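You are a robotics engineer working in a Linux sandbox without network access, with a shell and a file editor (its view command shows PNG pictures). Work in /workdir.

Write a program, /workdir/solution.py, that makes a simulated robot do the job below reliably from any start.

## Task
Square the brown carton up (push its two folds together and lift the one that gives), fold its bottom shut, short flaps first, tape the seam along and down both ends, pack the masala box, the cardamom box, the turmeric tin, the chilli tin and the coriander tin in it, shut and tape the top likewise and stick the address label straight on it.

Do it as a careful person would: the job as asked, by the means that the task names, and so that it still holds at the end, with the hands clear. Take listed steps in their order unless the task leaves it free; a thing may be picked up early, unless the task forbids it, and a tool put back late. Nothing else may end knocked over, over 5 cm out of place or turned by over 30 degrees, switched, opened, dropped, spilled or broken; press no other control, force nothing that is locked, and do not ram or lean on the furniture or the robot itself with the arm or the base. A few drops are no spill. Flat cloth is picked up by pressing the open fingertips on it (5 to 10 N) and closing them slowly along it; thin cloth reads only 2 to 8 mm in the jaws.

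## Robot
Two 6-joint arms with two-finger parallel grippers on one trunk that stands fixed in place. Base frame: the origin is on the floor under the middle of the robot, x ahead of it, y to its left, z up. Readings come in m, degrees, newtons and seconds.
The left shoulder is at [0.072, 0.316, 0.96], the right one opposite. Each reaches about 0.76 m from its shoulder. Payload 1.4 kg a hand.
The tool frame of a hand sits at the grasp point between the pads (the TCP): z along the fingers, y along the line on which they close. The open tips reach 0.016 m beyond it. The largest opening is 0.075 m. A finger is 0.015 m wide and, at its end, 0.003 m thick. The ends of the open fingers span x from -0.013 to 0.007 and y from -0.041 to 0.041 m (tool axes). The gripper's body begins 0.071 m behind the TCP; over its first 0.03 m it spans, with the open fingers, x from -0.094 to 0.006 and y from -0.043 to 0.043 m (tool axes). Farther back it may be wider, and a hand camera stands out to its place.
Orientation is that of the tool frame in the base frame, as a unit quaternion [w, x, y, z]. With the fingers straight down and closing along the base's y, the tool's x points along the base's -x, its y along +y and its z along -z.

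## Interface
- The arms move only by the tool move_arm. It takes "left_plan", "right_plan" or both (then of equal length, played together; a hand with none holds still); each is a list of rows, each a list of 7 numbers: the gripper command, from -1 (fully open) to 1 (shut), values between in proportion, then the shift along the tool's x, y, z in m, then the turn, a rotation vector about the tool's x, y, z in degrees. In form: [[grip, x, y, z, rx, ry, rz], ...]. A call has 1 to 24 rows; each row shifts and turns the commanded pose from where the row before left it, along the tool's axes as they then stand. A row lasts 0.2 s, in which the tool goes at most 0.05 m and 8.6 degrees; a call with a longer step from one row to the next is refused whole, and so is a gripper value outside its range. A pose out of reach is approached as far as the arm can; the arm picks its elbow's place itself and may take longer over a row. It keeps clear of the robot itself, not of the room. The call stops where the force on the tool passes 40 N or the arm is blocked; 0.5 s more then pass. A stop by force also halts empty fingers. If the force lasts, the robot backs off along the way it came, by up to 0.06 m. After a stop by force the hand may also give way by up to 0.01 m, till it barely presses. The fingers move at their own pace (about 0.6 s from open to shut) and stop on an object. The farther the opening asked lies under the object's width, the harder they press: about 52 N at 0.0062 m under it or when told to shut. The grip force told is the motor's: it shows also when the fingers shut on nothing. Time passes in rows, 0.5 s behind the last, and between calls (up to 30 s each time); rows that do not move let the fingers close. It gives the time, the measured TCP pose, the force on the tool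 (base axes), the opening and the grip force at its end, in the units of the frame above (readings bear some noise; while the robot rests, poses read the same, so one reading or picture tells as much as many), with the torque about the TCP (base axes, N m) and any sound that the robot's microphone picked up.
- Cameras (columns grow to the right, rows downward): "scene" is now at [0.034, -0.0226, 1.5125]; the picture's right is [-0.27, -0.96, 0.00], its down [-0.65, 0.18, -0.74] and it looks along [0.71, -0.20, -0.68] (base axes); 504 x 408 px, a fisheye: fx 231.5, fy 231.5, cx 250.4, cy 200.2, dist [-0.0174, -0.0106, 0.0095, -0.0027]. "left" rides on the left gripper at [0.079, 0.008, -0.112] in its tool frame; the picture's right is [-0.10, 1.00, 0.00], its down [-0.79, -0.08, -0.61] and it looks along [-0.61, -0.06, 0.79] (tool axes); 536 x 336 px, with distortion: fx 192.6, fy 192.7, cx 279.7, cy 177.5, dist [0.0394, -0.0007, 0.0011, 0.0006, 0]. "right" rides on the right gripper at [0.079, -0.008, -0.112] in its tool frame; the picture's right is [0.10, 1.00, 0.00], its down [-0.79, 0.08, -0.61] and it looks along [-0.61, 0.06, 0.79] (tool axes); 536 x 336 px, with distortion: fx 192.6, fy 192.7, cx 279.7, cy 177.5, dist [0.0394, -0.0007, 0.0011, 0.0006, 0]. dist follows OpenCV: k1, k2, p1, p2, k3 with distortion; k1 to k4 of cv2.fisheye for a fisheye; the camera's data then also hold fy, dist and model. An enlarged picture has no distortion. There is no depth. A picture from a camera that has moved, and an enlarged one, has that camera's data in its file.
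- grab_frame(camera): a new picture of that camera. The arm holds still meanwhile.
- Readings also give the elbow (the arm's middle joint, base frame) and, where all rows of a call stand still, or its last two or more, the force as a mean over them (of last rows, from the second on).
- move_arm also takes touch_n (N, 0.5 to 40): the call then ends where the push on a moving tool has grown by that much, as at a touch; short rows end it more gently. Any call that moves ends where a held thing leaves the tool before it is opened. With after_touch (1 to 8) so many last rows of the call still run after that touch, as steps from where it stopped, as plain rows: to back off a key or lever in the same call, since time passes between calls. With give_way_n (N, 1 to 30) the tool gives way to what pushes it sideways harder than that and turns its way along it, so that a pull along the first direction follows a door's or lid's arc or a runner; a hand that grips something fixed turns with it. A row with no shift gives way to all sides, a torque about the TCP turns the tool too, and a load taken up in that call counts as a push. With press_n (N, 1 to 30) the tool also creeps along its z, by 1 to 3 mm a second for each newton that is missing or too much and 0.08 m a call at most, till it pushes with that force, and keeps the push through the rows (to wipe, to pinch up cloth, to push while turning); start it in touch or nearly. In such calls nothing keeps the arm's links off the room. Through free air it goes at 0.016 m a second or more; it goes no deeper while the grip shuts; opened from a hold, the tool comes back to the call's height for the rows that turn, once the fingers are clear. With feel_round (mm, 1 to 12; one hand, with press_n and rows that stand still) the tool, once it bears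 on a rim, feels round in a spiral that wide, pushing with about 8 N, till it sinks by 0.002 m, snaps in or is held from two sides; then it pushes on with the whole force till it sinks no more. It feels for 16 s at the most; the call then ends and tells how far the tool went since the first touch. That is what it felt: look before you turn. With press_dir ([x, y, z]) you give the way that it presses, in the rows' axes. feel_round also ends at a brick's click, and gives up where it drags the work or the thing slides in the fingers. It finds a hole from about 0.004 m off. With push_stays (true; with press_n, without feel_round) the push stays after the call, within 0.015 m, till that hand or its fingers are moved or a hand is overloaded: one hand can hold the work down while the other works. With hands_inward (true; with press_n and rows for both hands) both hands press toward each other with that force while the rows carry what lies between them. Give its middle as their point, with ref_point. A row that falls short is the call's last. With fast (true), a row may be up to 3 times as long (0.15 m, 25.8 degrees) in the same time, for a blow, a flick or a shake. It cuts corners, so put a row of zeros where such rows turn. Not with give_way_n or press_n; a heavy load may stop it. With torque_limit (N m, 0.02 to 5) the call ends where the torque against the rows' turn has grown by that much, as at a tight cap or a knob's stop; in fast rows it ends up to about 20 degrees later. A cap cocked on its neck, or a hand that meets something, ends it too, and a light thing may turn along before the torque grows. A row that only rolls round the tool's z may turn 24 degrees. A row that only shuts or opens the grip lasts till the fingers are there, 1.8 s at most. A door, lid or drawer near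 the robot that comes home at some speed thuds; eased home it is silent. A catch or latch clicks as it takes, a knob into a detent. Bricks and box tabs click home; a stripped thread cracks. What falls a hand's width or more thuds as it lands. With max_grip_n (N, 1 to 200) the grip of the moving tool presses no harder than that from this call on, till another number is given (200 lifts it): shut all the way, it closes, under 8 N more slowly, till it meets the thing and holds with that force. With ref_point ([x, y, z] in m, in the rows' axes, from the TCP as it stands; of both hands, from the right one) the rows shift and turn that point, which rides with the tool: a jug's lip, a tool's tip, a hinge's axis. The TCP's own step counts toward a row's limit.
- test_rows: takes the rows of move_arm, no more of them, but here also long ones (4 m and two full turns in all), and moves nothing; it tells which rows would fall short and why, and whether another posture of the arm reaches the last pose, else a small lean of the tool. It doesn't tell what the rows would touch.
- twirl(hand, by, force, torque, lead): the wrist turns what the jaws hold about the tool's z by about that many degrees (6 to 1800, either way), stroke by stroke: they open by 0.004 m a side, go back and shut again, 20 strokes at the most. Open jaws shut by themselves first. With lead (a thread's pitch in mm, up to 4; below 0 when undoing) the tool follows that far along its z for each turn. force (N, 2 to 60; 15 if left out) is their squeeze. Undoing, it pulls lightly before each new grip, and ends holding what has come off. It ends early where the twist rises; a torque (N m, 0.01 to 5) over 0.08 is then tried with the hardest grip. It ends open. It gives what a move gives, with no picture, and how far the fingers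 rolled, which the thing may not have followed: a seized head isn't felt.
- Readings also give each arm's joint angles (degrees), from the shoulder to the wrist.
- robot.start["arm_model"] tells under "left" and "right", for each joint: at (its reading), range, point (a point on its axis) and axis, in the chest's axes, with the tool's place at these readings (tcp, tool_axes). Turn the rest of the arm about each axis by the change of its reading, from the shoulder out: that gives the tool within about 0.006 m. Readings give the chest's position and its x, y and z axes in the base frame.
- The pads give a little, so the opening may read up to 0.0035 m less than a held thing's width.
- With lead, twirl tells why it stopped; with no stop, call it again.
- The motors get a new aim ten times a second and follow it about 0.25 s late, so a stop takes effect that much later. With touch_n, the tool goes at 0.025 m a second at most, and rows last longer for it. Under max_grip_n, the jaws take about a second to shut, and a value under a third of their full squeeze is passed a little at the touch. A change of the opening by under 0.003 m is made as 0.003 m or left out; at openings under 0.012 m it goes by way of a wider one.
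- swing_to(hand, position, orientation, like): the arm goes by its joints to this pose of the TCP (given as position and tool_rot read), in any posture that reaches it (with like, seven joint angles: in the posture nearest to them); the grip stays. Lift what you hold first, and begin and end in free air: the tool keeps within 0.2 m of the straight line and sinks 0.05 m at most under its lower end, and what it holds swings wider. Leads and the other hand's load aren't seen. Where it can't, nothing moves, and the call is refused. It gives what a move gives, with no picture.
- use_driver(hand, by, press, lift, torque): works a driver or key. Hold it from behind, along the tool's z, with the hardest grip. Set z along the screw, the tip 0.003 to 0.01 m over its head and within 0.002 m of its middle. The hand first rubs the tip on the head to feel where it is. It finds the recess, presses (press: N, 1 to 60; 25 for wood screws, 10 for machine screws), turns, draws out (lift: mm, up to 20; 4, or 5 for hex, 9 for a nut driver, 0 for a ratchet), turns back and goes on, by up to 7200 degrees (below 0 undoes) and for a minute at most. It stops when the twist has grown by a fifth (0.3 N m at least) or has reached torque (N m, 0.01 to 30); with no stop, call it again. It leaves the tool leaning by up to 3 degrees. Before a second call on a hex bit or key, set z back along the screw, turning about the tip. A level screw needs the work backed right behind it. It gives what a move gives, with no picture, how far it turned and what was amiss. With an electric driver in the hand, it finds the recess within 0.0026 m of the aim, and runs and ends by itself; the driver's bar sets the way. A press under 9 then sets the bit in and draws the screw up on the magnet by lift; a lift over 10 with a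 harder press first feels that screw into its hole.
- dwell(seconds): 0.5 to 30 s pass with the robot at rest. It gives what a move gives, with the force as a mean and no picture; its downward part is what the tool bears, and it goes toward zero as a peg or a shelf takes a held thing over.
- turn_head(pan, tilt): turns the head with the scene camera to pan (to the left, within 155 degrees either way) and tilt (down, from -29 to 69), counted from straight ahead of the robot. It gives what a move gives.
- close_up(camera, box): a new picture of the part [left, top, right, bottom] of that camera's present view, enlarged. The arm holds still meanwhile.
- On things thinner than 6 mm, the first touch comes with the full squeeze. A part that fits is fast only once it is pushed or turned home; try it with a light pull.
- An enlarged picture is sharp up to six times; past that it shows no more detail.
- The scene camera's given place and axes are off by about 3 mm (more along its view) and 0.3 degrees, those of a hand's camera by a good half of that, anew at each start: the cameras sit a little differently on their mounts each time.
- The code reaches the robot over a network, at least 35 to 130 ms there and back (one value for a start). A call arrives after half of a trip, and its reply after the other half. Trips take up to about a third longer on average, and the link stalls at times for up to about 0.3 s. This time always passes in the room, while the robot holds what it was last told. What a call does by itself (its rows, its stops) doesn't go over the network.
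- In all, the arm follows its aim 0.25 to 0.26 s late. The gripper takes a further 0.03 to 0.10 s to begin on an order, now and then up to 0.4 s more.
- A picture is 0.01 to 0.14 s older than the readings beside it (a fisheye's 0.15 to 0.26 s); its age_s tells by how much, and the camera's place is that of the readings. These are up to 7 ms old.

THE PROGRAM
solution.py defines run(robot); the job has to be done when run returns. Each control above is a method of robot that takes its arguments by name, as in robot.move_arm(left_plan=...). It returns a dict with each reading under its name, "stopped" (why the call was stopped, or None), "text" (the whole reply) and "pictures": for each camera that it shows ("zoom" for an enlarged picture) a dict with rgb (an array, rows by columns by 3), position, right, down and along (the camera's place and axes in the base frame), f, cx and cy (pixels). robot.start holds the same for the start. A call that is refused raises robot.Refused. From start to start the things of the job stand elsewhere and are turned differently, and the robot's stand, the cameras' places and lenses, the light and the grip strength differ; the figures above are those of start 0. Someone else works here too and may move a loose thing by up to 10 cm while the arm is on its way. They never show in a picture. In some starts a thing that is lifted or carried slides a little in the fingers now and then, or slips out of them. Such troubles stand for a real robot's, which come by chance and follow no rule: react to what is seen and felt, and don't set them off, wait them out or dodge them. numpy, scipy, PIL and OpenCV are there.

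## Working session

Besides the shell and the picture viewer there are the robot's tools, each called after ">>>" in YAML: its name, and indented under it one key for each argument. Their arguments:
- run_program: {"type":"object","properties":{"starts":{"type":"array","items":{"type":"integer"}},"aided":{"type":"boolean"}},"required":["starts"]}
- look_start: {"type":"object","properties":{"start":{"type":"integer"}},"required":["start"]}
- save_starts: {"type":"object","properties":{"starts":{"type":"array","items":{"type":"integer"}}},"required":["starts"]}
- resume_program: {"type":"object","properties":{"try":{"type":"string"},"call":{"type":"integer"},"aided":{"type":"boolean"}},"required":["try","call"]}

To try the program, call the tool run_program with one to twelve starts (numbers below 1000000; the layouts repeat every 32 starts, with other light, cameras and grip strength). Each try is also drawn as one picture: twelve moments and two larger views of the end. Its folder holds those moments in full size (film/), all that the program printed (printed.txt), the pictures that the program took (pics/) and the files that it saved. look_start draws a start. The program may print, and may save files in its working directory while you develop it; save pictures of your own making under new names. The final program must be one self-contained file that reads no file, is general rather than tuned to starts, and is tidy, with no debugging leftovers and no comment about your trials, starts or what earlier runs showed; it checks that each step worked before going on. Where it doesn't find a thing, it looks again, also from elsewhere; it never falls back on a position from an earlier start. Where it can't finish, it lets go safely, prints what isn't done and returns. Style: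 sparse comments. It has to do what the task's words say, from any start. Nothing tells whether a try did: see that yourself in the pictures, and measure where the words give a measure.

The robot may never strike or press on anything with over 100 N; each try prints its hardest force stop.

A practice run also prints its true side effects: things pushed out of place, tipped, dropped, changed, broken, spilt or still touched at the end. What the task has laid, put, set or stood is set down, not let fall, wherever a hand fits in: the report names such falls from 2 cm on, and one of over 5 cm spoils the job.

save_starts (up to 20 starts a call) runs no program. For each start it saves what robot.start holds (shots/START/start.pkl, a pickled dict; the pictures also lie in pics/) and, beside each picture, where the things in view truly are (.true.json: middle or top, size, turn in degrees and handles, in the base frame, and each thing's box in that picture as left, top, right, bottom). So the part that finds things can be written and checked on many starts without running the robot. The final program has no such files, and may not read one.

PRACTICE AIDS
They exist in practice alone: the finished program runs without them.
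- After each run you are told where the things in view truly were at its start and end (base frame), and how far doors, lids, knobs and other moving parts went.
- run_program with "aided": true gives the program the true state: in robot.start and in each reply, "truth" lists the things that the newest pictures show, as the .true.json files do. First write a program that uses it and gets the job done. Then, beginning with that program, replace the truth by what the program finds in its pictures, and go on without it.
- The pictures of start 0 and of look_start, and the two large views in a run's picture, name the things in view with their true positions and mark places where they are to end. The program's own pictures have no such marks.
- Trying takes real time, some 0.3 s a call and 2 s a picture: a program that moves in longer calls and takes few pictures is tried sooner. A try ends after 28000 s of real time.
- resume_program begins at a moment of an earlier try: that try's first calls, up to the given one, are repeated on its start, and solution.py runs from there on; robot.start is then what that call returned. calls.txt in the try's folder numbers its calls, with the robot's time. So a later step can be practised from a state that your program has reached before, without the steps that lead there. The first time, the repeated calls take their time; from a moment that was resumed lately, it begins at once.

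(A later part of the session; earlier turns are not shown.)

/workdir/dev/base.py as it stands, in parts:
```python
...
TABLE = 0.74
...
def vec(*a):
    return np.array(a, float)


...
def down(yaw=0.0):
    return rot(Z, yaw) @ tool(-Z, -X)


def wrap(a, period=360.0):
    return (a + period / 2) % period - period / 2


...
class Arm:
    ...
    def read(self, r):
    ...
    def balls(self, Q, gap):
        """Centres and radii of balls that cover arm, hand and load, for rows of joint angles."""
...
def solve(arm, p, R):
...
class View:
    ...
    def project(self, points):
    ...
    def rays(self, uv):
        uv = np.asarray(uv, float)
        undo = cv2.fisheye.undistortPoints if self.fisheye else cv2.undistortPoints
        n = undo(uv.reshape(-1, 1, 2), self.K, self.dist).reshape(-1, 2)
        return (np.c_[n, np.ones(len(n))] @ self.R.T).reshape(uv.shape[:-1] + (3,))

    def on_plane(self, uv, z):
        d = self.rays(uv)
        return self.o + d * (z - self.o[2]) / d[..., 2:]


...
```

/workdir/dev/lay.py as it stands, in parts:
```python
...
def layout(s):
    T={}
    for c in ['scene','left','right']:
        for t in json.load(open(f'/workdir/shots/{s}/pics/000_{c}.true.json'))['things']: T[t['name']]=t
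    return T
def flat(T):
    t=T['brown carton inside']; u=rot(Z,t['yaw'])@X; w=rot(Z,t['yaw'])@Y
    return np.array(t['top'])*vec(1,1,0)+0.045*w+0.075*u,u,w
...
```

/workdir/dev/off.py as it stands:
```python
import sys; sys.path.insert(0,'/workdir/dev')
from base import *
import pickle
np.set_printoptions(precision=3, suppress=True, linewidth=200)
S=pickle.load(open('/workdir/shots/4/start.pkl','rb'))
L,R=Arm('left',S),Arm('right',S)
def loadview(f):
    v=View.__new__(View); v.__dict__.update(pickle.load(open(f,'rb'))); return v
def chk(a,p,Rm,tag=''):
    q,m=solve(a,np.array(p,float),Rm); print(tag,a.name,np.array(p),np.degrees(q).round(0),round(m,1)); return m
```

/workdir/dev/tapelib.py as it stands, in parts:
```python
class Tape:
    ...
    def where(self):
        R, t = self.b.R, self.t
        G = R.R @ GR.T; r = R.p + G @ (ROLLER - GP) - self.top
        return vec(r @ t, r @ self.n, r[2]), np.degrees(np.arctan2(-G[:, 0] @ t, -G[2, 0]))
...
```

```bash
cd /workdir/dev; cat > t20.py <<'E'
from off import *
import glob, json
rows={}
for d in sorted(glob.glob('/workdir/runs/063_*')):
    v=loadview(d+'/p01_all.pkl'); T=json.load(open(d+'/truth.json'))
    xs,ys=np.arange(0.1,1.2,0.004),np.arange(-1,1,0.004)
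    P=np.stack([*np.meshgrid(xs,ys,indexing='ij'),np.full((len(xs),len(ys)),TABLE)],-1)
    uv=v.project(P).astype(np.float32); im=cv2.remap(v.rgb,uv[...,0],uv[...,1],cv2.INTER_LINEAR).astype(float)
    mid=(P[...,0]>0.33)&(P[...,0]<0.85)&(abs(P[...,1])<0.58)&(abs(P[...,1])>0.22)
    t=np.median(im[mid],0); n=im/t
    blue=(n[...,2]>0.85*n[...,0])
    rx=np.where(blue[:,100:400].sum(1)>120)[0]; ry=np.where(blue[60:190].sum(0)>65)[0]
    st=pickle.load(open(d+'/state.pkl','rb')); k=list(st)[-1]
    p=np.array(k[2]); Rm=st[k][0][1][1]; q,m=solve(R,p,Rm); c,r=R.balls(q,0.075)
    def col(f,p,rad=2):
        z=loadview(d+f); u=z.project(np.array(p)).round().astype(int); return np.median(z.rgb[u[1]-rad:u[1]+rad+1,u[0]-rad:u[0]+rad+1].reshape(-1,3),0)
    lab=col('/p04_right.pkl',T['address label']['centre'],14)
    print(d[-3:],xs[rx[[0,-1]]],ys[ry[[0,-1]]],t,'white',(lab/t).round(2),(c[0,:,1]-r).min().round(3), np.argmin(c[0,:,1]-r)-len(r))
    g=np.array(T['red tape gun']['centre'])
    S={'carton':col('/p03_mid.pkl',np.array(T['brown carton inside']['top'])*[1,1,0]+[0.03,0,0.746],10),'hub':col('/p04_right.pkl',g+[0.037,0.03,0.027]),'roll':col('/p04_right.pkl',g+[0.037,0.058,0.027],1),'handle':col('/p04_right.pkl',g+[-0.09,-0.02,0.012]),
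      'feeder':col('/p04_right.pkl',np.array(T['label feeder']['centre'])+[0.045,0,0.037]),'wall':np.median(v.rgb[40:70,150:350].reshape(-1,3),0),'plate':np.median(v.rgb[300:320,200:300].reshape(-1,3),0)}
    for k in ('turmeric','chilli','coriander'):
        if k+' tin' in T: S[k]=col('/p02_left.pkl',np.array(T[k+' tin']['centre'])+[0,0,0.02],7)
    for k,c in S.items(): rows.setdefault(k,[]).append(c/t*[86,108,122])
for k,c in rows.items():
    h=cv2.cvtColor(np.array(c,np.float32)[None]/255,cv2.COLOR_RGB2HSV)[0]; print(k,'H',h[:,0].round(),'S',h[:,1].round(2),'V',h[:,2].round(2)[[h[:,2].argmin(),h[:,2].argmax()]])
for y,z in((0.46,0.97),(0.48,0.97),(0.44,0.95),(0.42,0.95)):
  q,m=solve(R,vec(0.06,-y,z),down(-90)); c,r=R.balls(q,0.075); print(y,np.degrees(q).round(),m,(c[0,:,1]-r).min().round(3),(c[0,:,1]+r).max().round(3))
E
python3 t20.py
```

```text
t32 [0.32  1.052] [-0.692  0.708] [ 88.  97. 103.] white [1.75 1.49 1.32] -0.682 -50Traceback (most recent call last):
  File "/workdir/dev/t20.py", line 19, in <module>
    g=np.array(T['red tape gun']['centre'])
               ~^^^^^^^^^^^^^^^^
KeyError: 'red tape gun'
```

```bash
cd /workdir/dev; sed -i "s|g=np.array(T\['red tape gun'\]\['centre'\])|g=np.array(T.get('red tape gun',{'centre':(0.5,-0.2,0.77)})['centre'])|; s|for k,c in S.items(): rows|if 'red tape gun' not in T: [S.pop(k) for k in ('hub','roll','handle')]\n    for k,c in S.items(): rows|" t20.py; python3 t20.py
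```

```text
t32 [0.32  1.052] [-0.692  0.708] [ 88.  97. 103.] white [1.75 1.49 1.32] -0.682 -50Traceback (most recent call last):
  File "/workdir/dev/t20.py", line 21, in <module>
    'feeder':col('/p04_right.pkl',np.array(T['label feeder']['centre'])+[0.045,0,0.037]),'wall':np.median(v.rgb[40:70,150:350].reshape(-1,3),0),'plate':np.median(v.rgb[300:320,200:300].reshape(-1,3),0)}
                                           ~^^^^^^^^^^^^^^^^
KeyError: 'label feeder'
```

```bash
cd /workdir/dev; sed -i "s|T=json.load(open(d+'/truth.json'))|T=json.load(open(d+'/truth.json')); T.update(layout(int(d[-2:])%32))|; s|^import glob, json|import glob, json\nfrom lay import layout|; s|np.array(T\['label feeder'\]\['centre'\])+\[0.045,0,0.037\]|np.array(T['address label']['centre'])+[0.071,0,0]|" t20.py; python3 t20.py
```

```text
t32 [0.32  1.052] [-0.692  0.708] [ 88.  97. 103.] white [1.75 1.49 1.32] -0.682 -50
t33 [0.232 0.964] [-0.648  0.764] [ 87. 102. 106.] white [1.87 1.58 1.39] -0.67 -54
t34 [0.276 1.008] [-0.6    0.804] [ 87. 104. 107.] white [1.91 1.56 1.36] -0.626 -56
t37 [0.272 1.088] [-0.848  0.7  ] [ 95. 103. 107.] white [1.73 1.5  1.36] -0.68 -50
t41 [0.184 0.904] [-0.7    0.704] [ 91. 109. 114.] white [1.71 1.39 1.24] -0.681 -50
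t45 [0.32 1.06] [-0.648  0.756] [72. 75. 77.] white [1.86 1.61 1.4 ] -0.665 -56
t47 [0.232 0.96 ] [-0.748  0.648] [ 91. 102.  99.] white [1.65 1.37 1.25] -0.68 -50
t49 [0.276 1.016] [-0.756  0.656] [ 96. 111. 118.] white [1.72 1.45 1.27] -0.679 -50
t53 [0.192 0.904] [-0.592  0.804] [101. 125. 137.] white [1.88 1.52 1.35] -0.633 -56
t56 [0.184 0.9  ] [-0.756  0.644] [ 93. 108. 114.] white [1.73 1.43 1.25] -0.684 -50
t61 [0.192 0.904] [-0.64   0.756] [ 80. 101. 110.] white [1.94 1.55 1.35] -0.665 -54
t63 [0.276 1.008] [-0.748  0.656] [117. 130. 134.] white [1.74 1.49 1.31] -0.679 -50
carton H [50. 43. 44. 57. 40. 59. 42. 43. 38. 45. 40. 57.] S [0.33 0.39 0.36 0.24 0.36 0.27 0.39 0.38 0.35 0.37 0.39 0.26] V [0.42 0.49]
hub H [4. 4. 3. 4. 6. 5. 2. 4.] S [0.69 0.68 0.64 0.69 0.67 0.71 0.66 0.72] V [0.4  0.48]
roll H [40. 37. 45. 37. 44. 36. 36. 35.] S [0.68 0.67 0.6  0.69 0.64 0.7  0.66 0.69] V [0.43 0.49]
handle H [5. 6. 3. 5. 7. 5. 3. 3.] S [0.67 0.68 0.62 0.68 0.66 0.69 0.64 0.67] V [0.43 0.51]
feeder H [205. 190. 201. 203. 206. 202. 199. 194. 216. 197. 203. 201.] S [0.19 0.14 0.15 0.21 0.17 0.19 0.12 0.17 0.17 0.1  0.14 0.17] V [0.2  0.24]
wall H [190. 195. 204. 198. 207. 186. 206. 188. 206. 187. 177. 194.] S [0.12 0.09 0.07 0.15 0.07 0.11 0.12 0.09 0.06 0.06 0.03 0.12] V [0.53 0.58]
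plate H [190. 161. 206. 206. 203. 182. 143. 187. 224. 164. 173. 189.] S [0.05 0.05 0.03 0.11 0.04 0.06 0.04 0.05 0.05 0.04 0.03 0.08] V [0.2  0.26]
turmeric H [48. 51. 44. 48. 48. 48. 49. 50. 45. 48. 46. 46.] S [0.54 0.64 0.64 0.73 0.86 0.75 0.81 0.79 0.66 0.76 0.8  0.5 ] V [0.58 0.7 ]
chilli H [6. 6. 5. 4. 5. 8. 7. 6. 4. 6. 6. 7.] S [0.71 0.62 0.67 0.62 0.68 0.6  0.61 0.61 0.5  0.75 0.68 0.63] V [0.48 0.55]
coriander H [ 96.  90.  88. 103.  86.  96.  87.  88.  87.  90.  93.  92.] S [0.45 0.5  0.47 0.33 0.57 0.41 0.53 0.52 0.51 0.46 0.43 0.44] V [0.41 0.46]
0.46 [-90. -15. 120.  75.  90.   0.] 12.896903214102249 -0.557 -0.214
0.48 [-90. -10. 116.  74.  90.   0.] 13.925287133079346 -0.577 -0.234
0.44 [-90. -19. 127.  72.  90.   0.] 16.092271226292702 -0.537 -0.195
0.42 [-90. -24. 130.  74.  90.   0.] 14.229284421924532 -0.517 -0.174
```

```bash
cd /workdir/dev; cat > see.py <<'E'


LENGTH, WIDTH, HEIGHT, FLAP = 0.22, 0.15, 0.101, 0.076
BLUE = vec(86, 103, 117)
PACKET, TIN = vec(0.085, 0.048, 0.036), vec(0.054, 0.054, 0.041)
GOODS = {'masala box': (PACKET, 14, 29, 0.66), 'cardamom box': (PACKET, 155, 192, 0.5), 'turmeric tin': (TIN, 39, 58, 0.66),
         'chilli tin': (TIN, -14, 13, 0.55), 'coriander tin': (TIN, 66, 125, 0.33)}
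LABEL = vec(0.114, 0.076, 0.0)
LABEL_Z = TABLE + 0.075
CORNERS = np.array([[i, j, k] for i in (-0.5, 0.5) for j in (-0.5, 0.5) for k in (-0.5, 0.5)])
RING = np.array([[np.cos(a) / 2, np.sin(a) / 2, k] for a in np.linspace(0, 2 * np.pi, 20, endpoint=False) for k in (-0.5, 0.5)])


def heading(v):
    return np.degrees(np.arctan2(v[1], v[0]))


def sincos(deg):
    return np.sin(np.radians(deg)), np.cos(np.radians(deg))


def yawed(deg):
    s, c = sincos(deg)
    return np.array([[c, -s, 0], [s, c, 0], [0, 0, 1.0]])


def placed(parts, pose, z=TABLE):
    """Point sets of a thing's convex parts, taken from its own frame to the pose x, y, yaw."""
    return [p @ yawed(pose[2]).T + (pose[0], pose[1], z) for p in parts]


class Picture(View):
    """A view whose colours are balanced on the table's blue."""

    def __init__(self, pic, blue=None):
        super().__init__(pic)
        self.blue = self.table_colour() if blue is None else blue
        rgb = (cv2.GaussianBlur(self.rgb, (0, 0), 0.7) * (BLUE / self.blue)).astype(np.float32)
        self.hue, self.sat, self.val = cv2.split(cv2.cvtColor(rgb / 255, cv2.COLOR_RGB2HSV))
        r, g, b = cv2.split(np.log(rgb + 4))
        self.warm = r - b
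        tint = np.log(BLUE + 4)
        off = np.hypot(r - b - tint[0] + tint[2], 1.5 * (g - b - tint[1] + tint[2]))
        self.table = (np.clip(1.9 - off / 0.11, 0, 1) * (self.val > 0.14)).astype(np.float32)

    def table_colour(self):
        h, w = self.rgb.shape[:2]
        u = self.project([(x, y, TABLE) for x in np.arange(0.33, 0.86, 0.01) for y in np.arange(-0.58, 0.62, 0.01)
                          if (vec(x, y, TABLE) - self.o) @ self.R[:, 2] > 0.05]).astype(int)
        u = u[(u >= 0).all(1) & (u < (w, h)).all(1)]
        seen = cv2.blur(self.rgb, (3, 3))[u[:, 1], u[:, 0]] + 1.0
        seen = seen[seen[:, 1] > 0.7 * np.median(seen[:, 1])]
        cold = seen[:, 2] / seen[:, 0]
        return np.median(seen[cold > 0.9 * np.percentile(cold, 80)], 0)

    def coloured(self, low, high, sat):
        return ((self.hue - low) % 360 < high - low) & (self.sat > sat) & (self.val > 0.13)

    def card(self):
        """Speaks for cardboard (1) or for bare table (-1) at each pixel."""
        return (np.clip(self.warm / 0.12 - 1, 0, 1) * self.coloured(18, 65, 0.1) - self.table).astype(np.float32)

    def mask(self, parts):
        mask = np.zeros(self.rgb.shape[:2], np.uint8)
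        for part in parts:
            cv2.fillConvexPoly(mask, cv2.convexHull(np.clip(self.project(part) * 16, -1e5, 1e5).astype(np.int32)), 1, shift=4)
        return mask

    def share(self, score, parts):
        return cv2.mean(score.astype(np.float32), self.mask(parts))[0]

    def fit(self, score, shape, guesses, steps, rounds=5):
        """The parameters whose outline takes in the most score."""
        score = score.astype(np.float32)

        def gain(x):
            mask = self.mask(shape(x))
            return cv2.mean(score, mask)[0] * cv2.countNonZero(mask)

        best, x = max(((gain(g), np.array(g, float)) for g in guesses), key=lambda k: k[0])
        moves = np.diag(steps)[np.array(steps) > 0]
        moves = [*moves, *(0.7 * (a + s * b) for i, a in enumerate(moves[:4]) for b in moves[:i] for s in (-1, 1))]
        for size in 0.5 ** np.arange(rounds):
            for _ in range(12):
                before = best
                for d in (s * size * m for m in moves for s in (-1, 1)):
                    if (g := gain(x + d)) > best:
                        best, x = g, x + d
                if best == before:
                    break
        return x

    def blobs(self, mask, z, join=5):
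        """Area in square metres and place of each patch of the mask, if it lies level at height z; the largest first."""
        grown = cv2.dilate(mask.astype(np.uint8), np.ones((join, join), np.uint8))
        count, index = cv2.connectedComponents(grown)
        found = []
        for k in np.flatnonzero(np.bincount(index[mask], minlength=count) > 12):
            uv = np.argwhere((index == k) & mask)[:, ::-1]
            p = self.on_plane(uv.mean(0), z)
            if self.rays(uv.mean(0))[2] < 0:
                d = p - self.o
                found.append((len(uv) * (d @ self.R[:, 2]) ** 3 / self.K[0, 0] ** 2 / -d[2], p))
        return sorted(found, key=lambda k: -k[0])


def find_table(pic):
    """The table's front edge, its right and left ends, and the foot of the card that stands on it."""
    xs, ys = np.arange(0.1, 1.2, 0.004), np.arange(-1.0, 1.0, 0.004)
    uv = pic.project(np.stack([*np.meshgrid(xs, ys, indexing='ij'), np.full((len(xs), len(ys)), TABLE)], -1))
    top, bright = (cv2.remap(m.astype(np.float32), uv.astype(np.float32), None, cv2.INTER_LINEAR) > 0.5
                   for m in (pic.table * (pic.val > 0.3), (pic.val > 0.5) & (pic.sat < 0.2)))
    index = cv2.connectedComponents(cv2.morphologyEx(top.astype(np.uint8), cv2.MORPH_OPEN, np.ones((5, 5), np.uint8)))[1]
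    top = index == np.bincount(index[index > 0]).argmax()
    front, back = xs[top.sum(1) > 70][[0, -1]]
    right, left = ys[top.sum(0) > 50][[0, -1]]
    bright &= (xs > front + 0.3)[:, None] & (xs < back - 0.03)[:, None] & (ys > right + 0.2) & (ys < left - 0.2)
    rows = np.flatnonzero(bright.sum(1) > 45)
    span = ys[bright[rows[0]:rows[0] + 10].any(0)][[0, -1]] if len(rows) else (0, 0)
    return front + 0.005, right, left, (xs[rows[0]] if len(rows) else back, *span)


def goods_shape(name, pose):
    size = GOODS[name][0]
    return placed([(RING if size is TIN else CORNERS) * size], pose, TABLE + size[2] / 2)


def find_goods(pic, name, where):
    """Pose of a packet or tin that stands on the table at a place that where accepts."""
    size, *colour = GOODS[name]
    own = pic.coloured(*colour)
    score = own + 0.6 - 1.6 * pic.table - 0.9 * (pic.card() > 0.5) * (pic.sat < 0.56) * ~own
    found = []
    for area, p in pic.blobs(own, TABLE + 0.025, 9)[:6]:
        if 0.0003 < area < 0.009 and where(p):
            guesses = [(*p[:2], a) for a in (range(0, 180, 15) if size is PACKET else [0])]
            pose = pic.fit(score, lambda x: goods_shape(name, x), guesses, (0.008, 0.008, 10 * (size is PACKET)))
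            found.append((pic.share(score, goods_shape(name, pose)), pose))
    fits, pose = max(found, key=lambda k: k[0], default=(0, None))
    return pose if fits > 0.5 else None


GUN_RED = [RING * (0.072, 0.072, 0.002) + (0.037, 0.0085, 0.056), CORNERS * (0.118, 0.023, 0.022) + (-0.0927, -0.0178, 0.029)]
GUN_ROLL = [RING * (0.11, 0.11, 0.048) + (0.037, 0.0085, 0.029)]


def find_gun(pic, where):
    red, roll = pic.coloured(-14, 14, 0.5), pic.coloured(20, 48, 0.58)
    score = red - 0.5 * pic.table - 0.5 * roll
    guesses = [(*(p - yawed(a) @ part.mean(0))[:2], a) for area, p in pic.blobs(red, TABLE + 0.05)[:4] if area > 0.001 and where(p)
               for part in GUN_RED for a in range(0, 360, 8)]
    if guesses:
        pose = pic.fit(score, lambda x: placed(GUN_RED, x), guesses, (0.008, 0.008, 4))
        if pic.share(score, placed(GUN_RED, pose)) > 0.4:
            return pose


def find_label(pic, where):
    """Pose of the label on its feeder; the yaw points from its free end into the feeder."""
    white = (pic.val > 0.5) & (pic.sat < 0.2)
    dark = (pic.val < 0.32) & (pic.sat < 0.3)
    score = cv2.morphologyEx(white.astype(np.uint8), cv2.MORPH_CLOSE, np.ones((5, 5), np.uint8)) * 1.5 - 0.5
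    guesses = [(*p[:2], a) for area, p in pic.blobs(white, LABEL_Z) if 0.003 < area < 0.012 and where(p) for a in range(0, 180, 10)]
    if guesses:
        pose = pic.fit(score, lambda x: placed([CORNERS * LABEL], x, LABEL_Z), guesses, (0.006, 0.006, 4))
        if pic.share(score, placed([CORNERS * LABEL], pose, LABEL_Z)) > 0.5:
            ends = [pic.share(dark, placed([CORNERS * (0.02, 0.1, 0) + s * 0.072 * X], pose, LABEL_Z)) for s in (1, -1)]
            return vec(*pose[:2], wrap(pose[2] + 180 * (ends[1] > ends[0] + 0.2 or pose[2] > 90 and ends[0] < ends[1] + 0.2)))


FLAT = [CORNERS * (HEIGHT + 2 * FLAP, LENGTH + WIDTH - 0.002, 0.004) + 0.006 * Z]


def find_flat(pic, where):
    """Pose of the flat carton; with yaw 0 the fold that lifts is on the right."""
    score = pic.card() - 1.5 * pic.coloured(0, 60, 0.62)
    guesses = [(*p[:2], a) for area, p in pic.blobs(score > 0.5, TABLE) if area > 0.03 and where(p) for a in range(-90, 90, 10)]
    if guesses:
        pose = pic.fit(score, lambda x: placed(FLAT, x), guesses, (0.016, 0.016, 5), 6)
        slots = [min(pic.share(pic.val, placed([CORNERS * (0.05, 0.003, 0) + (x, y, 0.01)], pose)) for y in s * np.arange(0.023, 0.048, 0.002))
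                 for s in (1, -1) for x in (-0.09, 0.09)]
        if pic.share(score, placed(FLAT, pose)) > 0.4:
            return vec(*pose[:2], wrap(pose[2] + 180 * (sum(slots[2:]) < 0.85 * sum(slots[:2]))))
E
cat > offsee.py <<'E'
from off import *
from lay import layout, flat
import glob, json, time
exec(open('/workdir/dev/see.py').read())
def loadpic(f, blue=None):
    d = pickle.load(open(f, 'rb')); K = d['K']
    return Picture(dict(rgb=d['rgb'], position=d['o'], right=d['R'][:, 0], down=d['R'][:, 1], along=d['R'][:, 2], f=K[0, 0], fy=K[1, 1], cx=K[0, 2], cy=K[1, 2], dist=d['dist'], model='fisheye' if d['fisheye'] else 'pin'), blue)
def draw(im, pic, parts, col=(0, 255, 0)):
    cv2.drawContours(im, cv2.findContours(pic.mask(parts), cv2.RETR_LIST, cv2.CHAIN_APPROX_NONE)[0], -1, col, 1)
E
cat > t21.py <<'E'
from offsee import *
anywhere = lambda p: 0.15 < p[0] < 0.78 and abs(p[1]) < 0.72
def err(pose, c, yaw, per=360):
    return 'NONE' if pose is None else '%3.0f %3.0f %4.1f' % (1000 * (pose[0] - c[0]), 1000 * (pose[1] - c[1]), wrap(pose[2] - yaw, per) if per else 0)
ims = []
for d in sorted(glob.glob('/workdir/runs/063_*')):
    t0 = time.time(); T = json.load(open(d + '/truth.json')); T.update(layout(int(d[-2:]) % 32))
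    a = loadpic(d + '/p01_all.pkl'); l, m, r = (loadpic(d + f, a.blue) for f in ('/p02_left.pkl', '/p03_mid.pkl', '/p04_right.pkl'))
    out = [d[-2:], str(np.round(np.hstack(find_table(a)), 2))]; il, im, ir = (p.rgb.copy() for p in (l, m, r))
    for k in GOODS:
        p = find_goods(l, k, anywhere); out.append(err(p, T[k]['centre'], T[k]['yaw'], 180 * ('box' in k)))
        if p is not None: draw(il, l, goods_shape(k, p))
    p = find_flat(m, anywhere); out.append('F ' + err(p, flat(T)[0], T['brown carton inside']['yaw'] + 90))
    if p is not None: draw(im, m, placed(FLAT, p))
    p = find_gun(r, anywhere); out.append('G ' + err(p, T.get('red tape gun', {'centre': (0, 0) if p is None else p})['centre'], 2))
    if p is not None: draw(ir, r, placed(GUN_RED, p))
    p = find_label(r, anywhere); out.append('L ' + err(p, T['address label']['centre'], T['address label']['yaw'] + 90))
    if p is not None: draw(ir, r, placed([CORNERS * LABEL], p, LABEL_Z))
    print(' | '.join(out), round(time.time() - t0, 1)); ims.append(np.hstack([il, im, ir]))
cv2.imwrite('/tmp/m.png', np.vstack([ims[0], ims[5]])[..., ::-1])
E
python3 t21.py
```

```text
32 | [ 0.33 -0.69  0.7   0.8  -0.2   0.24] | NONE |   1   3 -2.5 | NONE |  -3   3  0.0 |  -3   3  0.0 | F  -2   3  0.5 | G  -5   5  0.2 | L  -4   4  1.0 0.3
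33 | [ 0.24 -0.64  0.76  0.68 -0.14  0.3 ] | NONE |   5   9  1.2 |   6   7  0.0 |   6  11  0.0 |   6   6  0.0 | F   3   4  0.5 | G   0   0 -0.0 | L   2  -1  0.5 0.3
34 | [ 0.28 -0.6   0.8   0.74 -0.13  0.3 ] | NONE |   4   3 -0.9 |   2   5  0.0 |   2   6  0.0 |   2   4  0.0 | F  -0   0  0.4 | G  -2   0  0.2 | L  -2  -3 -0.3 0.3
37 | [ 0.28 -0.7   0.7   0.86 -0.27  0.19] | NONE |  -5  -2  2.3 | NONE |  -2  -2  0.0 |  -4  -0  0.0 | F  -1  -1  0.4 | G  -1   3  0.3 | L  -1   2 -0.8 0.2
41 | [ 0.19 -0.7   0.7   0.66 -0.28  0.16] | NONE |   0   2 -2.8 |  -2   2  0.0 |  -1   2  0.0 |  -1   4  0.0 | F  -3  -1 -0.1 | G  -4   1  0.8 | L  -4  -2 -0.8 0.3
45 | [ 0.33 -0.64  0.76  0.8  -0.15  0.28] | NONE | NONE | NONE |  -4   4  0.0 |  -3   5  0.0 | F  -4   4  1.0 | G  -4   8  0.7 | L  -3   7  0.0 0.3
47 | [ 0.24 -0.74  0.64  0.73 -0.34  0.1 ] | NONE | NONE |   4  -2  0.0 |   5  -0  0.0 |   4  -0  0.0 | F   4  -1  0.7 | G   3   3  0.1 | L   4  -1  0.0 0.2
49 | [ 0.29 -0.75  0.65  0.76 -0.26  0.32] | NONE |   6   3 -0.9 |  -1   2  0.0 |   5   2  0.0 |   1   4  0.0 | F   1  -2  0.6 | G   0   0  0.1 | L   2  -7 -0.2 0.3
53 | [ 0.19 -0.59  0.8   0.68 -0.03  0.45] | NONE | NONE | NONE |   7   5  0.0 |   5   7  0.0 | F   4   2  0.2 | G   3   4  0.7 | L   4   3 -0.0 0.3
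56 | [ 0.19 -0.75  0.64  0.69 -0.16  0.28] | NONE | NONE | NONE |  -1  -2  0.0 |   2  -3  0.0 | F  -2  -5  0.5 | G   0   0  0.6 | L  -2  -8  0.3 0.3
61 | [ 0.2  -0.64  0.75  0.68 -0.16  0.27] | NONE | NONE |   4   9  0.0 |   5   8  0.0 |   6   8  0.0 | F   4   5  0.6 | G   3   7  0.6 | L   4   5  1.7 0.3
63 | [ 0.28 -0.74  0.66  0.78 -0.18  0.25] | NONE |  -0   5  5.4 | NONE |   3   5  0.0 |  -0   6  0.0 | F   1   3  0.5 | G   0   0  0.7 | L   5   4 -0.2 0.3
```

```bash
cd /workdir/dev; cat > t22.py <<'E'
from offsee import *
tiles=[]
for d in sorted(glob.glob('/workdir/runs/063_*')):
    T = layout(int(d[-2:]) % 32); a = loadpic(d + '/p01_all.pkl'); l = loadpic(d + '/p02_left.pkl', a.blue); row=[]; out=[]
    for k in GOODS:
        m = l.mask(goods_shape(k, (*T[k]['centre'][:2], T[k]['yaw']))) > 0
        s = l.sat[m]; top = s > np.percentile(s, 65); h = wrap(l.hue[m][top] - 100) + 100
        out.append('H%3.0f %3.0f S%.2f %.2f' % (*np.percentile(h, (10, 90)), *np.percentile(s, (65, 85))))
        u = l.project(np.array(T[k]['centre'])).astype(int); row.append(cv2.resize(cv2.getRectSubPix(np.clip(l.rgb * (1.3*BLUE / l.blue), 0, 255).astype(np.uint8), (64, 64), tuple(map(float, u))), (128, 128)))
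    print(d[-2:], ' | '.join(out)); tiles.append(np.vstack(row))
cv2.imwrite('/tmp/m.png', np.hstack(tiles)[..., ::-1])
E
python3 t22.py
```

```text
32 H 18  27 S0.50 0.73 | H173 190 S0.33 0.52 | H 43  45 S0.54 0.70 | H  4   7 S0.46 0.71 | H 57  83 S0.38 0.49
33 H 18  27 S0.27 0.51 | H169 197 S0.28 0.57 | H 42  46 S0.62 0.78 | H  4   7 S0.43 0.71 | H 51  81 S0.39 0.52
34 H 18  27 S0.38 0.68 | H173 190 S0.31 0.49 | H 41  44 S0.61 0.73 | H  0   6 S0.45 0.65 | H 77  98 S0.30 0.46
37 H 21  28 S0.29 0.55 | H180 189 S0.42 0.63 | H 42  44 S0.47 0.74 | H -2   6 S0.40 0.64 | H 85 155 S0.27 0.38
41 H 20  27 S0.35 0.57 | H174 192 S0.35 0.51 | H 44  46 S0.62 0.87 | H  4   6 S0.45 0.70 | H 79  82 S0.35 0.57
45 H 20  29 S0.31 0.65 | H175 202 S0.28 0.37 | H 43  44 S0.53 0.79 | H  1   6 S0.43 0.66 | H 81  91 S0.32 0.46
47 H 18  25 S0.42 0.65 | H166 204 S0.24 0.37 | H 41  45 S0.61 0.83 | H  3   7 S0.45 0.68 | H 77  90 S0.33 0.52
49 H 20  27 S0.32 0.53 | H170 189 S0.31 0.49 | H 43  45 S0.62 0.80 | H  3   6 S0.45 0.65 | H 78  96 S0.33 0.49
53 H 16  24 S0.26 0.53 | H176 206 S0.27 0.47 | H 40  42 S0.55 0.72 | H -2   4 S0.40 0.60 | H 77  98 S0.31 0.50
56 H 18  26 S0.51 0.72 | H171 197 S0.26 0.42 | H 41  44 S0.51 0.76 | H  4   6 S0.45 0.76 | H 79  90 S0.28 0.45
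61 H 17  26 S0.31 0.65 | H173 207 S0.29 0.41 | H 40  44 S0.57 0.86 | H  4   6 S0.42 0.68 | H 79 101 S0.32 0.45
63 H 19  28 S0.41 0.63 | H178 188 S0.36 0.55 | H 43  47 S0.48 0.67 | H  0   6 S0.39 0.63 | H 83 206 S0.32 0.44
```

View /tmp/m.png

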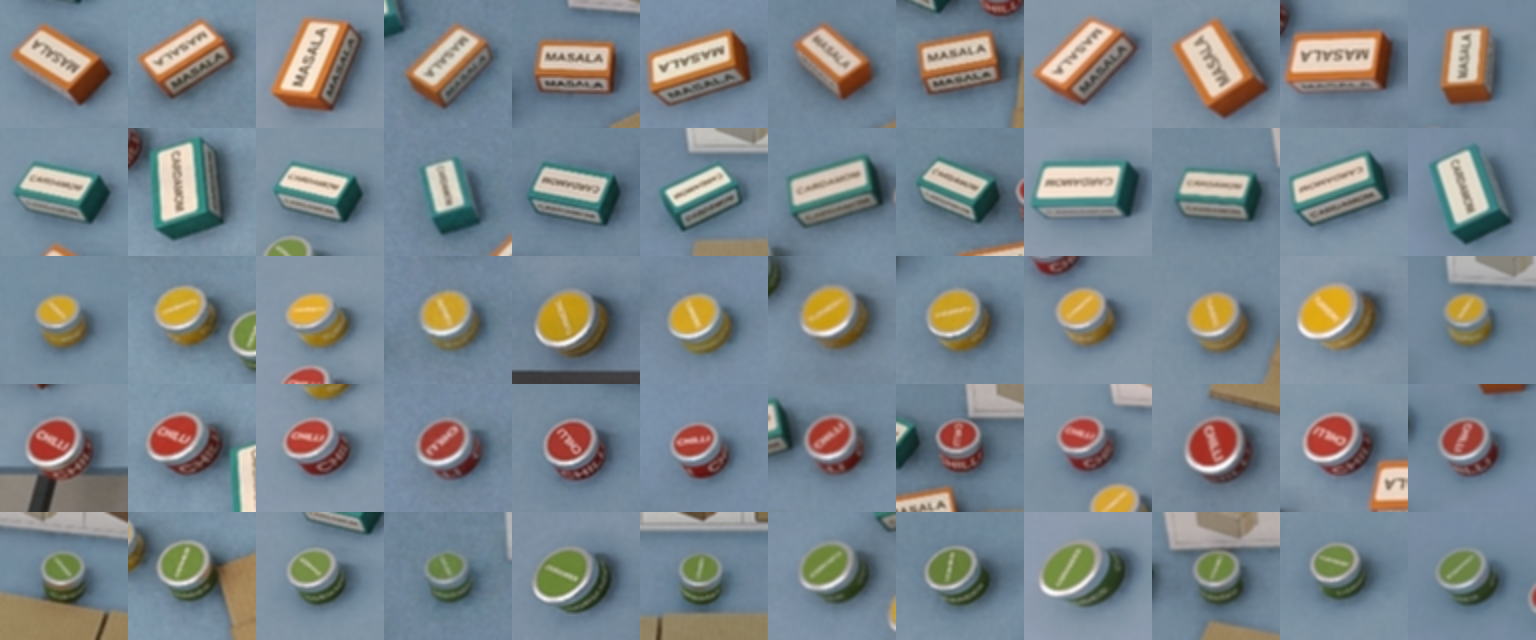

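```bash
cd /workdir/dev; python3 - <<'E'
import re
s=open('see.py').read()
s=s.replace("""GOODS = {'masala box': (PACKET, 14, 29, 0.66), 'cardamom box': (PACKET, 155, 192, 0.5), 'turmeric tin': (TIN, 39, 58, 0.66),
         'chilli tin': (TIN, -14, 13, 0.55), 'coriander tin': (TIN, 66, 125, 0.33)}""","""GOODS = {'masala box': (PACKET, 13, 29, 0.47), 'cardamom box': (PACKET, 155, 192, 0.37), 'turmeric tin': (TIN, 39, 56, 0.56),
         'chilli tin': (TIN, -14, 12, 0.48), 'coriander tin': (TIN, 66, 125, 0.3)}""")
s=s.replace("""    score = own + 0.6 - 1.6 * pic.table - 0.9 * (pic.card() > 0.5) * (pic.sat < 0.56) * ~own
""","""    score = np.where(own, 2, 0.7 - 1.4 * pic.table - 0.8 * (pic.card() > 0.5))
""").replace("if 0.0003 < area < 0.009 and where(p):","if 0.0002 < area < 0.009 and where(p):").replace("return pose if fits > 0.5 else None","return pose if fits > 0.45 else None")
open('see.py','w').write(s)
E
python3 t21.py | cut -d'|' -f1,3-7; cat > t23.py <<'E'
from offsee import *
print(L.chain.points[:2])
for d in sorted(glob.glob('/workdir/runs/063_*')):
    a = loadpic(d + '/p01_all.pkl'); z = 0.76; k = np.arange(-0.03, 0.0301, 0.0005)
    def edge(p, d):
        uv = a.project(vec(*p, z) + k[:, None] * d).astype(np.float32)
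        v = np.log(cv2.remap(a.rgb.astype(np.float32).sum(2), uv[None], None, cv2.INTER_LINEAR)[0] + 10)
        g = np.clip(v[12:] - v[:-12], 0, None) ** 4
        return (g @ k[6:-6]) / g.sum()
    ys = np.linspace(-0.32, 0.32, 33); e = np.array([edge((0.16, y), X) for y in ys]); s = np.median((e[16:] - e[:17]) / 0.32)
    sl = [edge((x, 0.38), Y) for x in np.linspace(0.12, 0.145, 5)]; sr = [edge((x, -0.38), -Y) for x in np.linspace(0.12, 0.145, 5)]
    print(d[-2:], 'x %.1f slope %.2f mad %.1f' % (1000 * np.median(e - s * ys), np.degrees(s), 1000 * np.median(abs(e - s * ys - np.median(e - s * ys)))), (1000 * np.array(sl)).round(), (1000 * np.array(sr)).round())
E
python3 t23.py
```

```text
32 |   1   3  0.9 |   1   4 -2.4 |   1   3  0.0 |  -2   4  0.0 |  -2   3  0.0 
33 | 133 -448 -64.8 |   5   9  1.0 |   6   7  0.0 |   5  10  0.0 |   6   6  0.0 
34 |  -3   2 -1.2 |   4   3 -2.5 |   2   5  0.0 |   2   6  0.0 |   1   4  0.0 
37 |  -1   0  0.6 |  -5  -1  2.4 |  -1  -1  0.0 |  -1  -2  0.0 |  -4  -0  0.0 
41 |  -2  -0 -1.5 |   0   1 -2.1 |  -2   2  0.0 |  -1   2  0.0 |  -1   4  0.0 
45 |  -3   6  0.2 |  -3   7  2.6 |  -4   4  0.0 |  -5   4  0.0 |  -5   5  0.0 
47 |   6   0  5.0 |   4  -1  3.2 |   4  -1  0.0 |   5  -0  0.0 |   4  -0  0.0 
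49 |   1  -1 -0.4 |   5   2 -1.5 |  -1   2  0.0 |   5   2  0.0 |   1   3  0.0 
53 | 182 -542 -67.2 |   4   3 -2.3 |   4   4  0.0 |   7   5  0.0 |   5   8  0.0 
56 |  -2  -2  0.3 |   0  -3 -2.0 |  -1  -2  0.0 |  -1  -3  0.0 |   2  -3  0.0 
61 | 421 -319 -39.8 |   6   8  2.4 |   4   9  0.0 |   5   8  0.0 |   6   7  0.0 
63 |   2   6  0.7 |  -1   3  1.2 |   2   5  0.0 |   3   5  0.0 |   1   6  0.0 
[[0.06  0.3   0.919]
 [0.08  0.299 0.96 ]]
32 x 22.9 slope 0.17 mad 0.2 [ 20. -19.  -4.  -2.  -0.] [-18.  15.  17.   6. -16.]
33 x 25.6 slope 0.05 mad 0.1 [23. -7. -3. -9.  0.] [-22.  -3.  18.  23.  -3.]
34 x 22.3 slope 0.15 mad 0.2 [-27.   7.   3.   2.   9.] [ 6. 18. 18. 23. 16.]
37 x 25.7 slope -0.07 mad 0.2 [ 19. -19.  -8.  -7.   8.] [-11. -15.  10.   4.  16.]
41 x 21.6 slope -0.01 mad 0.1 [-9. -9. 10. 20. 16.] [-12.  12.  -8. -15.  -0.]
45 x 21.6 slope -0.30 mad 0.3 [-19.   4. -15. -11. -15.] [-21.  -3.  22.   2. -11.]
47 x 26.3 slope -0.02 mad 0.2 [ 14.  14. -17. -16.   4.] [-11. -19. -11.  19.  14.]
49 x 22.5 slope 0.06 mad 0.1 [-15. -12. -13.   2.   9.] [-8.  7. 11. -0. -2.]
53 x 26.3 slope 0.01 mad 0.1 [ 20.  -5. -11.   3.  14.] [-22. -19.  14.  16.  18.]
56 x 22.2 slope -0.04 mad 0.3 [-13.  -9.  -2.  16.   9.] [-9. -0. 14.  3. 17.]
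61 x 26.4 slope -0.00 mad 0.1 [19. -6. -9.  0.  2.] [11.  1. -8. 17. 23.]
63 x 26.3 slope -0.05 mad 0.1 [ 20. -16.  -6.   5.  -4.] [-16.  -8. -13.  23.  23.]
```

```bash
cd /workdir/dev; cat > t23.py <<'E'
from offsee import *
rows=[]
for d in sorted(glob.glob('/workdir/runs/063_*')):
    a = loadpic(d + '/p01_all.pkl'); z = 0.89; k = np.arange(-0.02, 0.0201, 0.0005)
    def edge(p, d):
        uv = a.project(vec(*p, z) + k[:, None] * d).astype(np.float32)
        v = np.log(cv2.remap(a.rgb.astype(np.float32).sum(2), uv[None], None, cv2.INTER_LINEAR)[0] + 10)
        g = np.clip(v[12:] - v[:-12], 0, None) ** 4
        return (g @ k[6:-6]) / g.sum()
    ys = np.linspace(-0.32, 0.32, 33); e = np.array([edge((0.158, y), X) for y in ys]); s = np.median((e[16:] - e[:17]) / 0.32)
    sl = [edge((x, 0.35), Y) for x in np.linspace(0.11, 0.15, 5)]; sr = [edge((x, -0.35), -Y) for x in np.linspace(0.11, 0.15, 5)]
    bl = [edge((x, 0.35), Y) for x in np.linspace(-0.03, 0.0, 3)]; br = [edge((x, -0.35), -Y) for x in np.linspace(-0.03, 0.0, 3)]
    print(d[-2:], 'x %.1f slope %.2f' % (1000 * np.median(e - s * ys), np.degrees(s)), *[(1000 * np.array(q)).round(1) for q in (sl, sr, bl, br)])
a = loadpic(d + '/p01_all.pkl'); im = cv2.resize(np.clip(a.rgb * 1.6, 0, 255).astype(np.uint8), None, fx=3, fy=3)
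for p in a.project([(x, y, 0.89) for x in (0.158, 0.11, 0, -0.03) for y in (-0.35, 0, 0.35)]): cv2.circle(im, tuple((p * 3 + 1).astype(int)), 3, (255, 0, 0), -1)
cv2.imwrite('/tmp/m.png', im[500:, :, ::-1])
E
python3 t23.py
```

```text
32 x -3.6 slope 0.20 [ 5.9 -8.7 -3.9  3.2 -1.3] [  5.  -10.8   2.    0.1   6.5] [-3.  13.7  6.1] [-6.8  5.9 -2.5]
33 x -0.7 slope 0.05 [ 15.2   1.8 -11.3   8.8  11.6] [ 6.7 12.7  9.1  1.4 -4.5] [-2.3  0.8 -1.2] [14.  -3.7  4.6]
34 x -4.2 slope 0.22 [-2.3 -8.  -0.7 11.4  8.2] [10.7  0.1 -7.9 -2.9  1.4] [ 13.2  13.4 -15.7] [ -3.2  -8.8 -12. ]
37 x -0.3 slope -0.11 [ 2.1  5.5 -6.1  2.7 -3.9] [16.4 -3.4  8.   7.2 13. ] [ 4. -4. 15.] [ 2.1 -3.1 -3.3]
41 x -4.4 slope -0.00 [ -0.8 -14.8   0.4  -2.2  -4.8] [  6.  -10.3   4.5   3.7  -3.2] [ 1.7  9.4 -1.9] [-10.   -4.3  11. ]
45 x -4.5 slope -0.25 [-2.6 -3.6  1.  -6.7  3.6] [ 6.5  5.9  4.6 -3.6 -0.7] [ 2.4 14.6  2.6] [ 0.2 -2.4  2.3]
47 x 2.2 slope 0.03 [14.6 -8.7 -3.8 -2.1  0.7] [15.5  4.7 -1.5 -2.1 -5.2] [ 4.8 -0.9 11.7] [ 4.7 -8.6 -2. ]
49 x -3.8 slope 0.04 [ -1.4 -12.7   4.4  -7.7  -1.4] [-11.6  -0.6   9.2  -4.2  -9.9] [ 8.8 -1.5 10.7] [15.2  5.1  1.2]
53 x 0.7 slope 0.02 [ 6.7 -4.5 -4.4 -6.  -8.2] [-5.7  6.   6.7 -0.2 -3.9] [-10.8  13.2  12.2] [-8.5 -6.2  8.7]
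56 x -4.1 slope -0.13 [-6.1 -2.1 -3.8 -3.5  9.8] [-3.5 -9.   9.9  5.8  1. ] [ 0.1  6.4 14.5] [ 8.2 -3.9 13.4]
61 x 1.3 slope 0.01 [ 2.5 -2.6  8.4  9.5 -0.4] [  0.9  10.    0.9 -12.9   3.3] [ -9.9   6.  -16.2] [ 2.1 -1.1  5.7]
63 x 0.9 slope -0.31 [10.1 -4.9 -1.4  7.3 -1.2] [16.5 -0.1  6.5  6.9 -9.8] [ 8.9  5.1 -1.8] [ 3.   2.8 -6.6]
```

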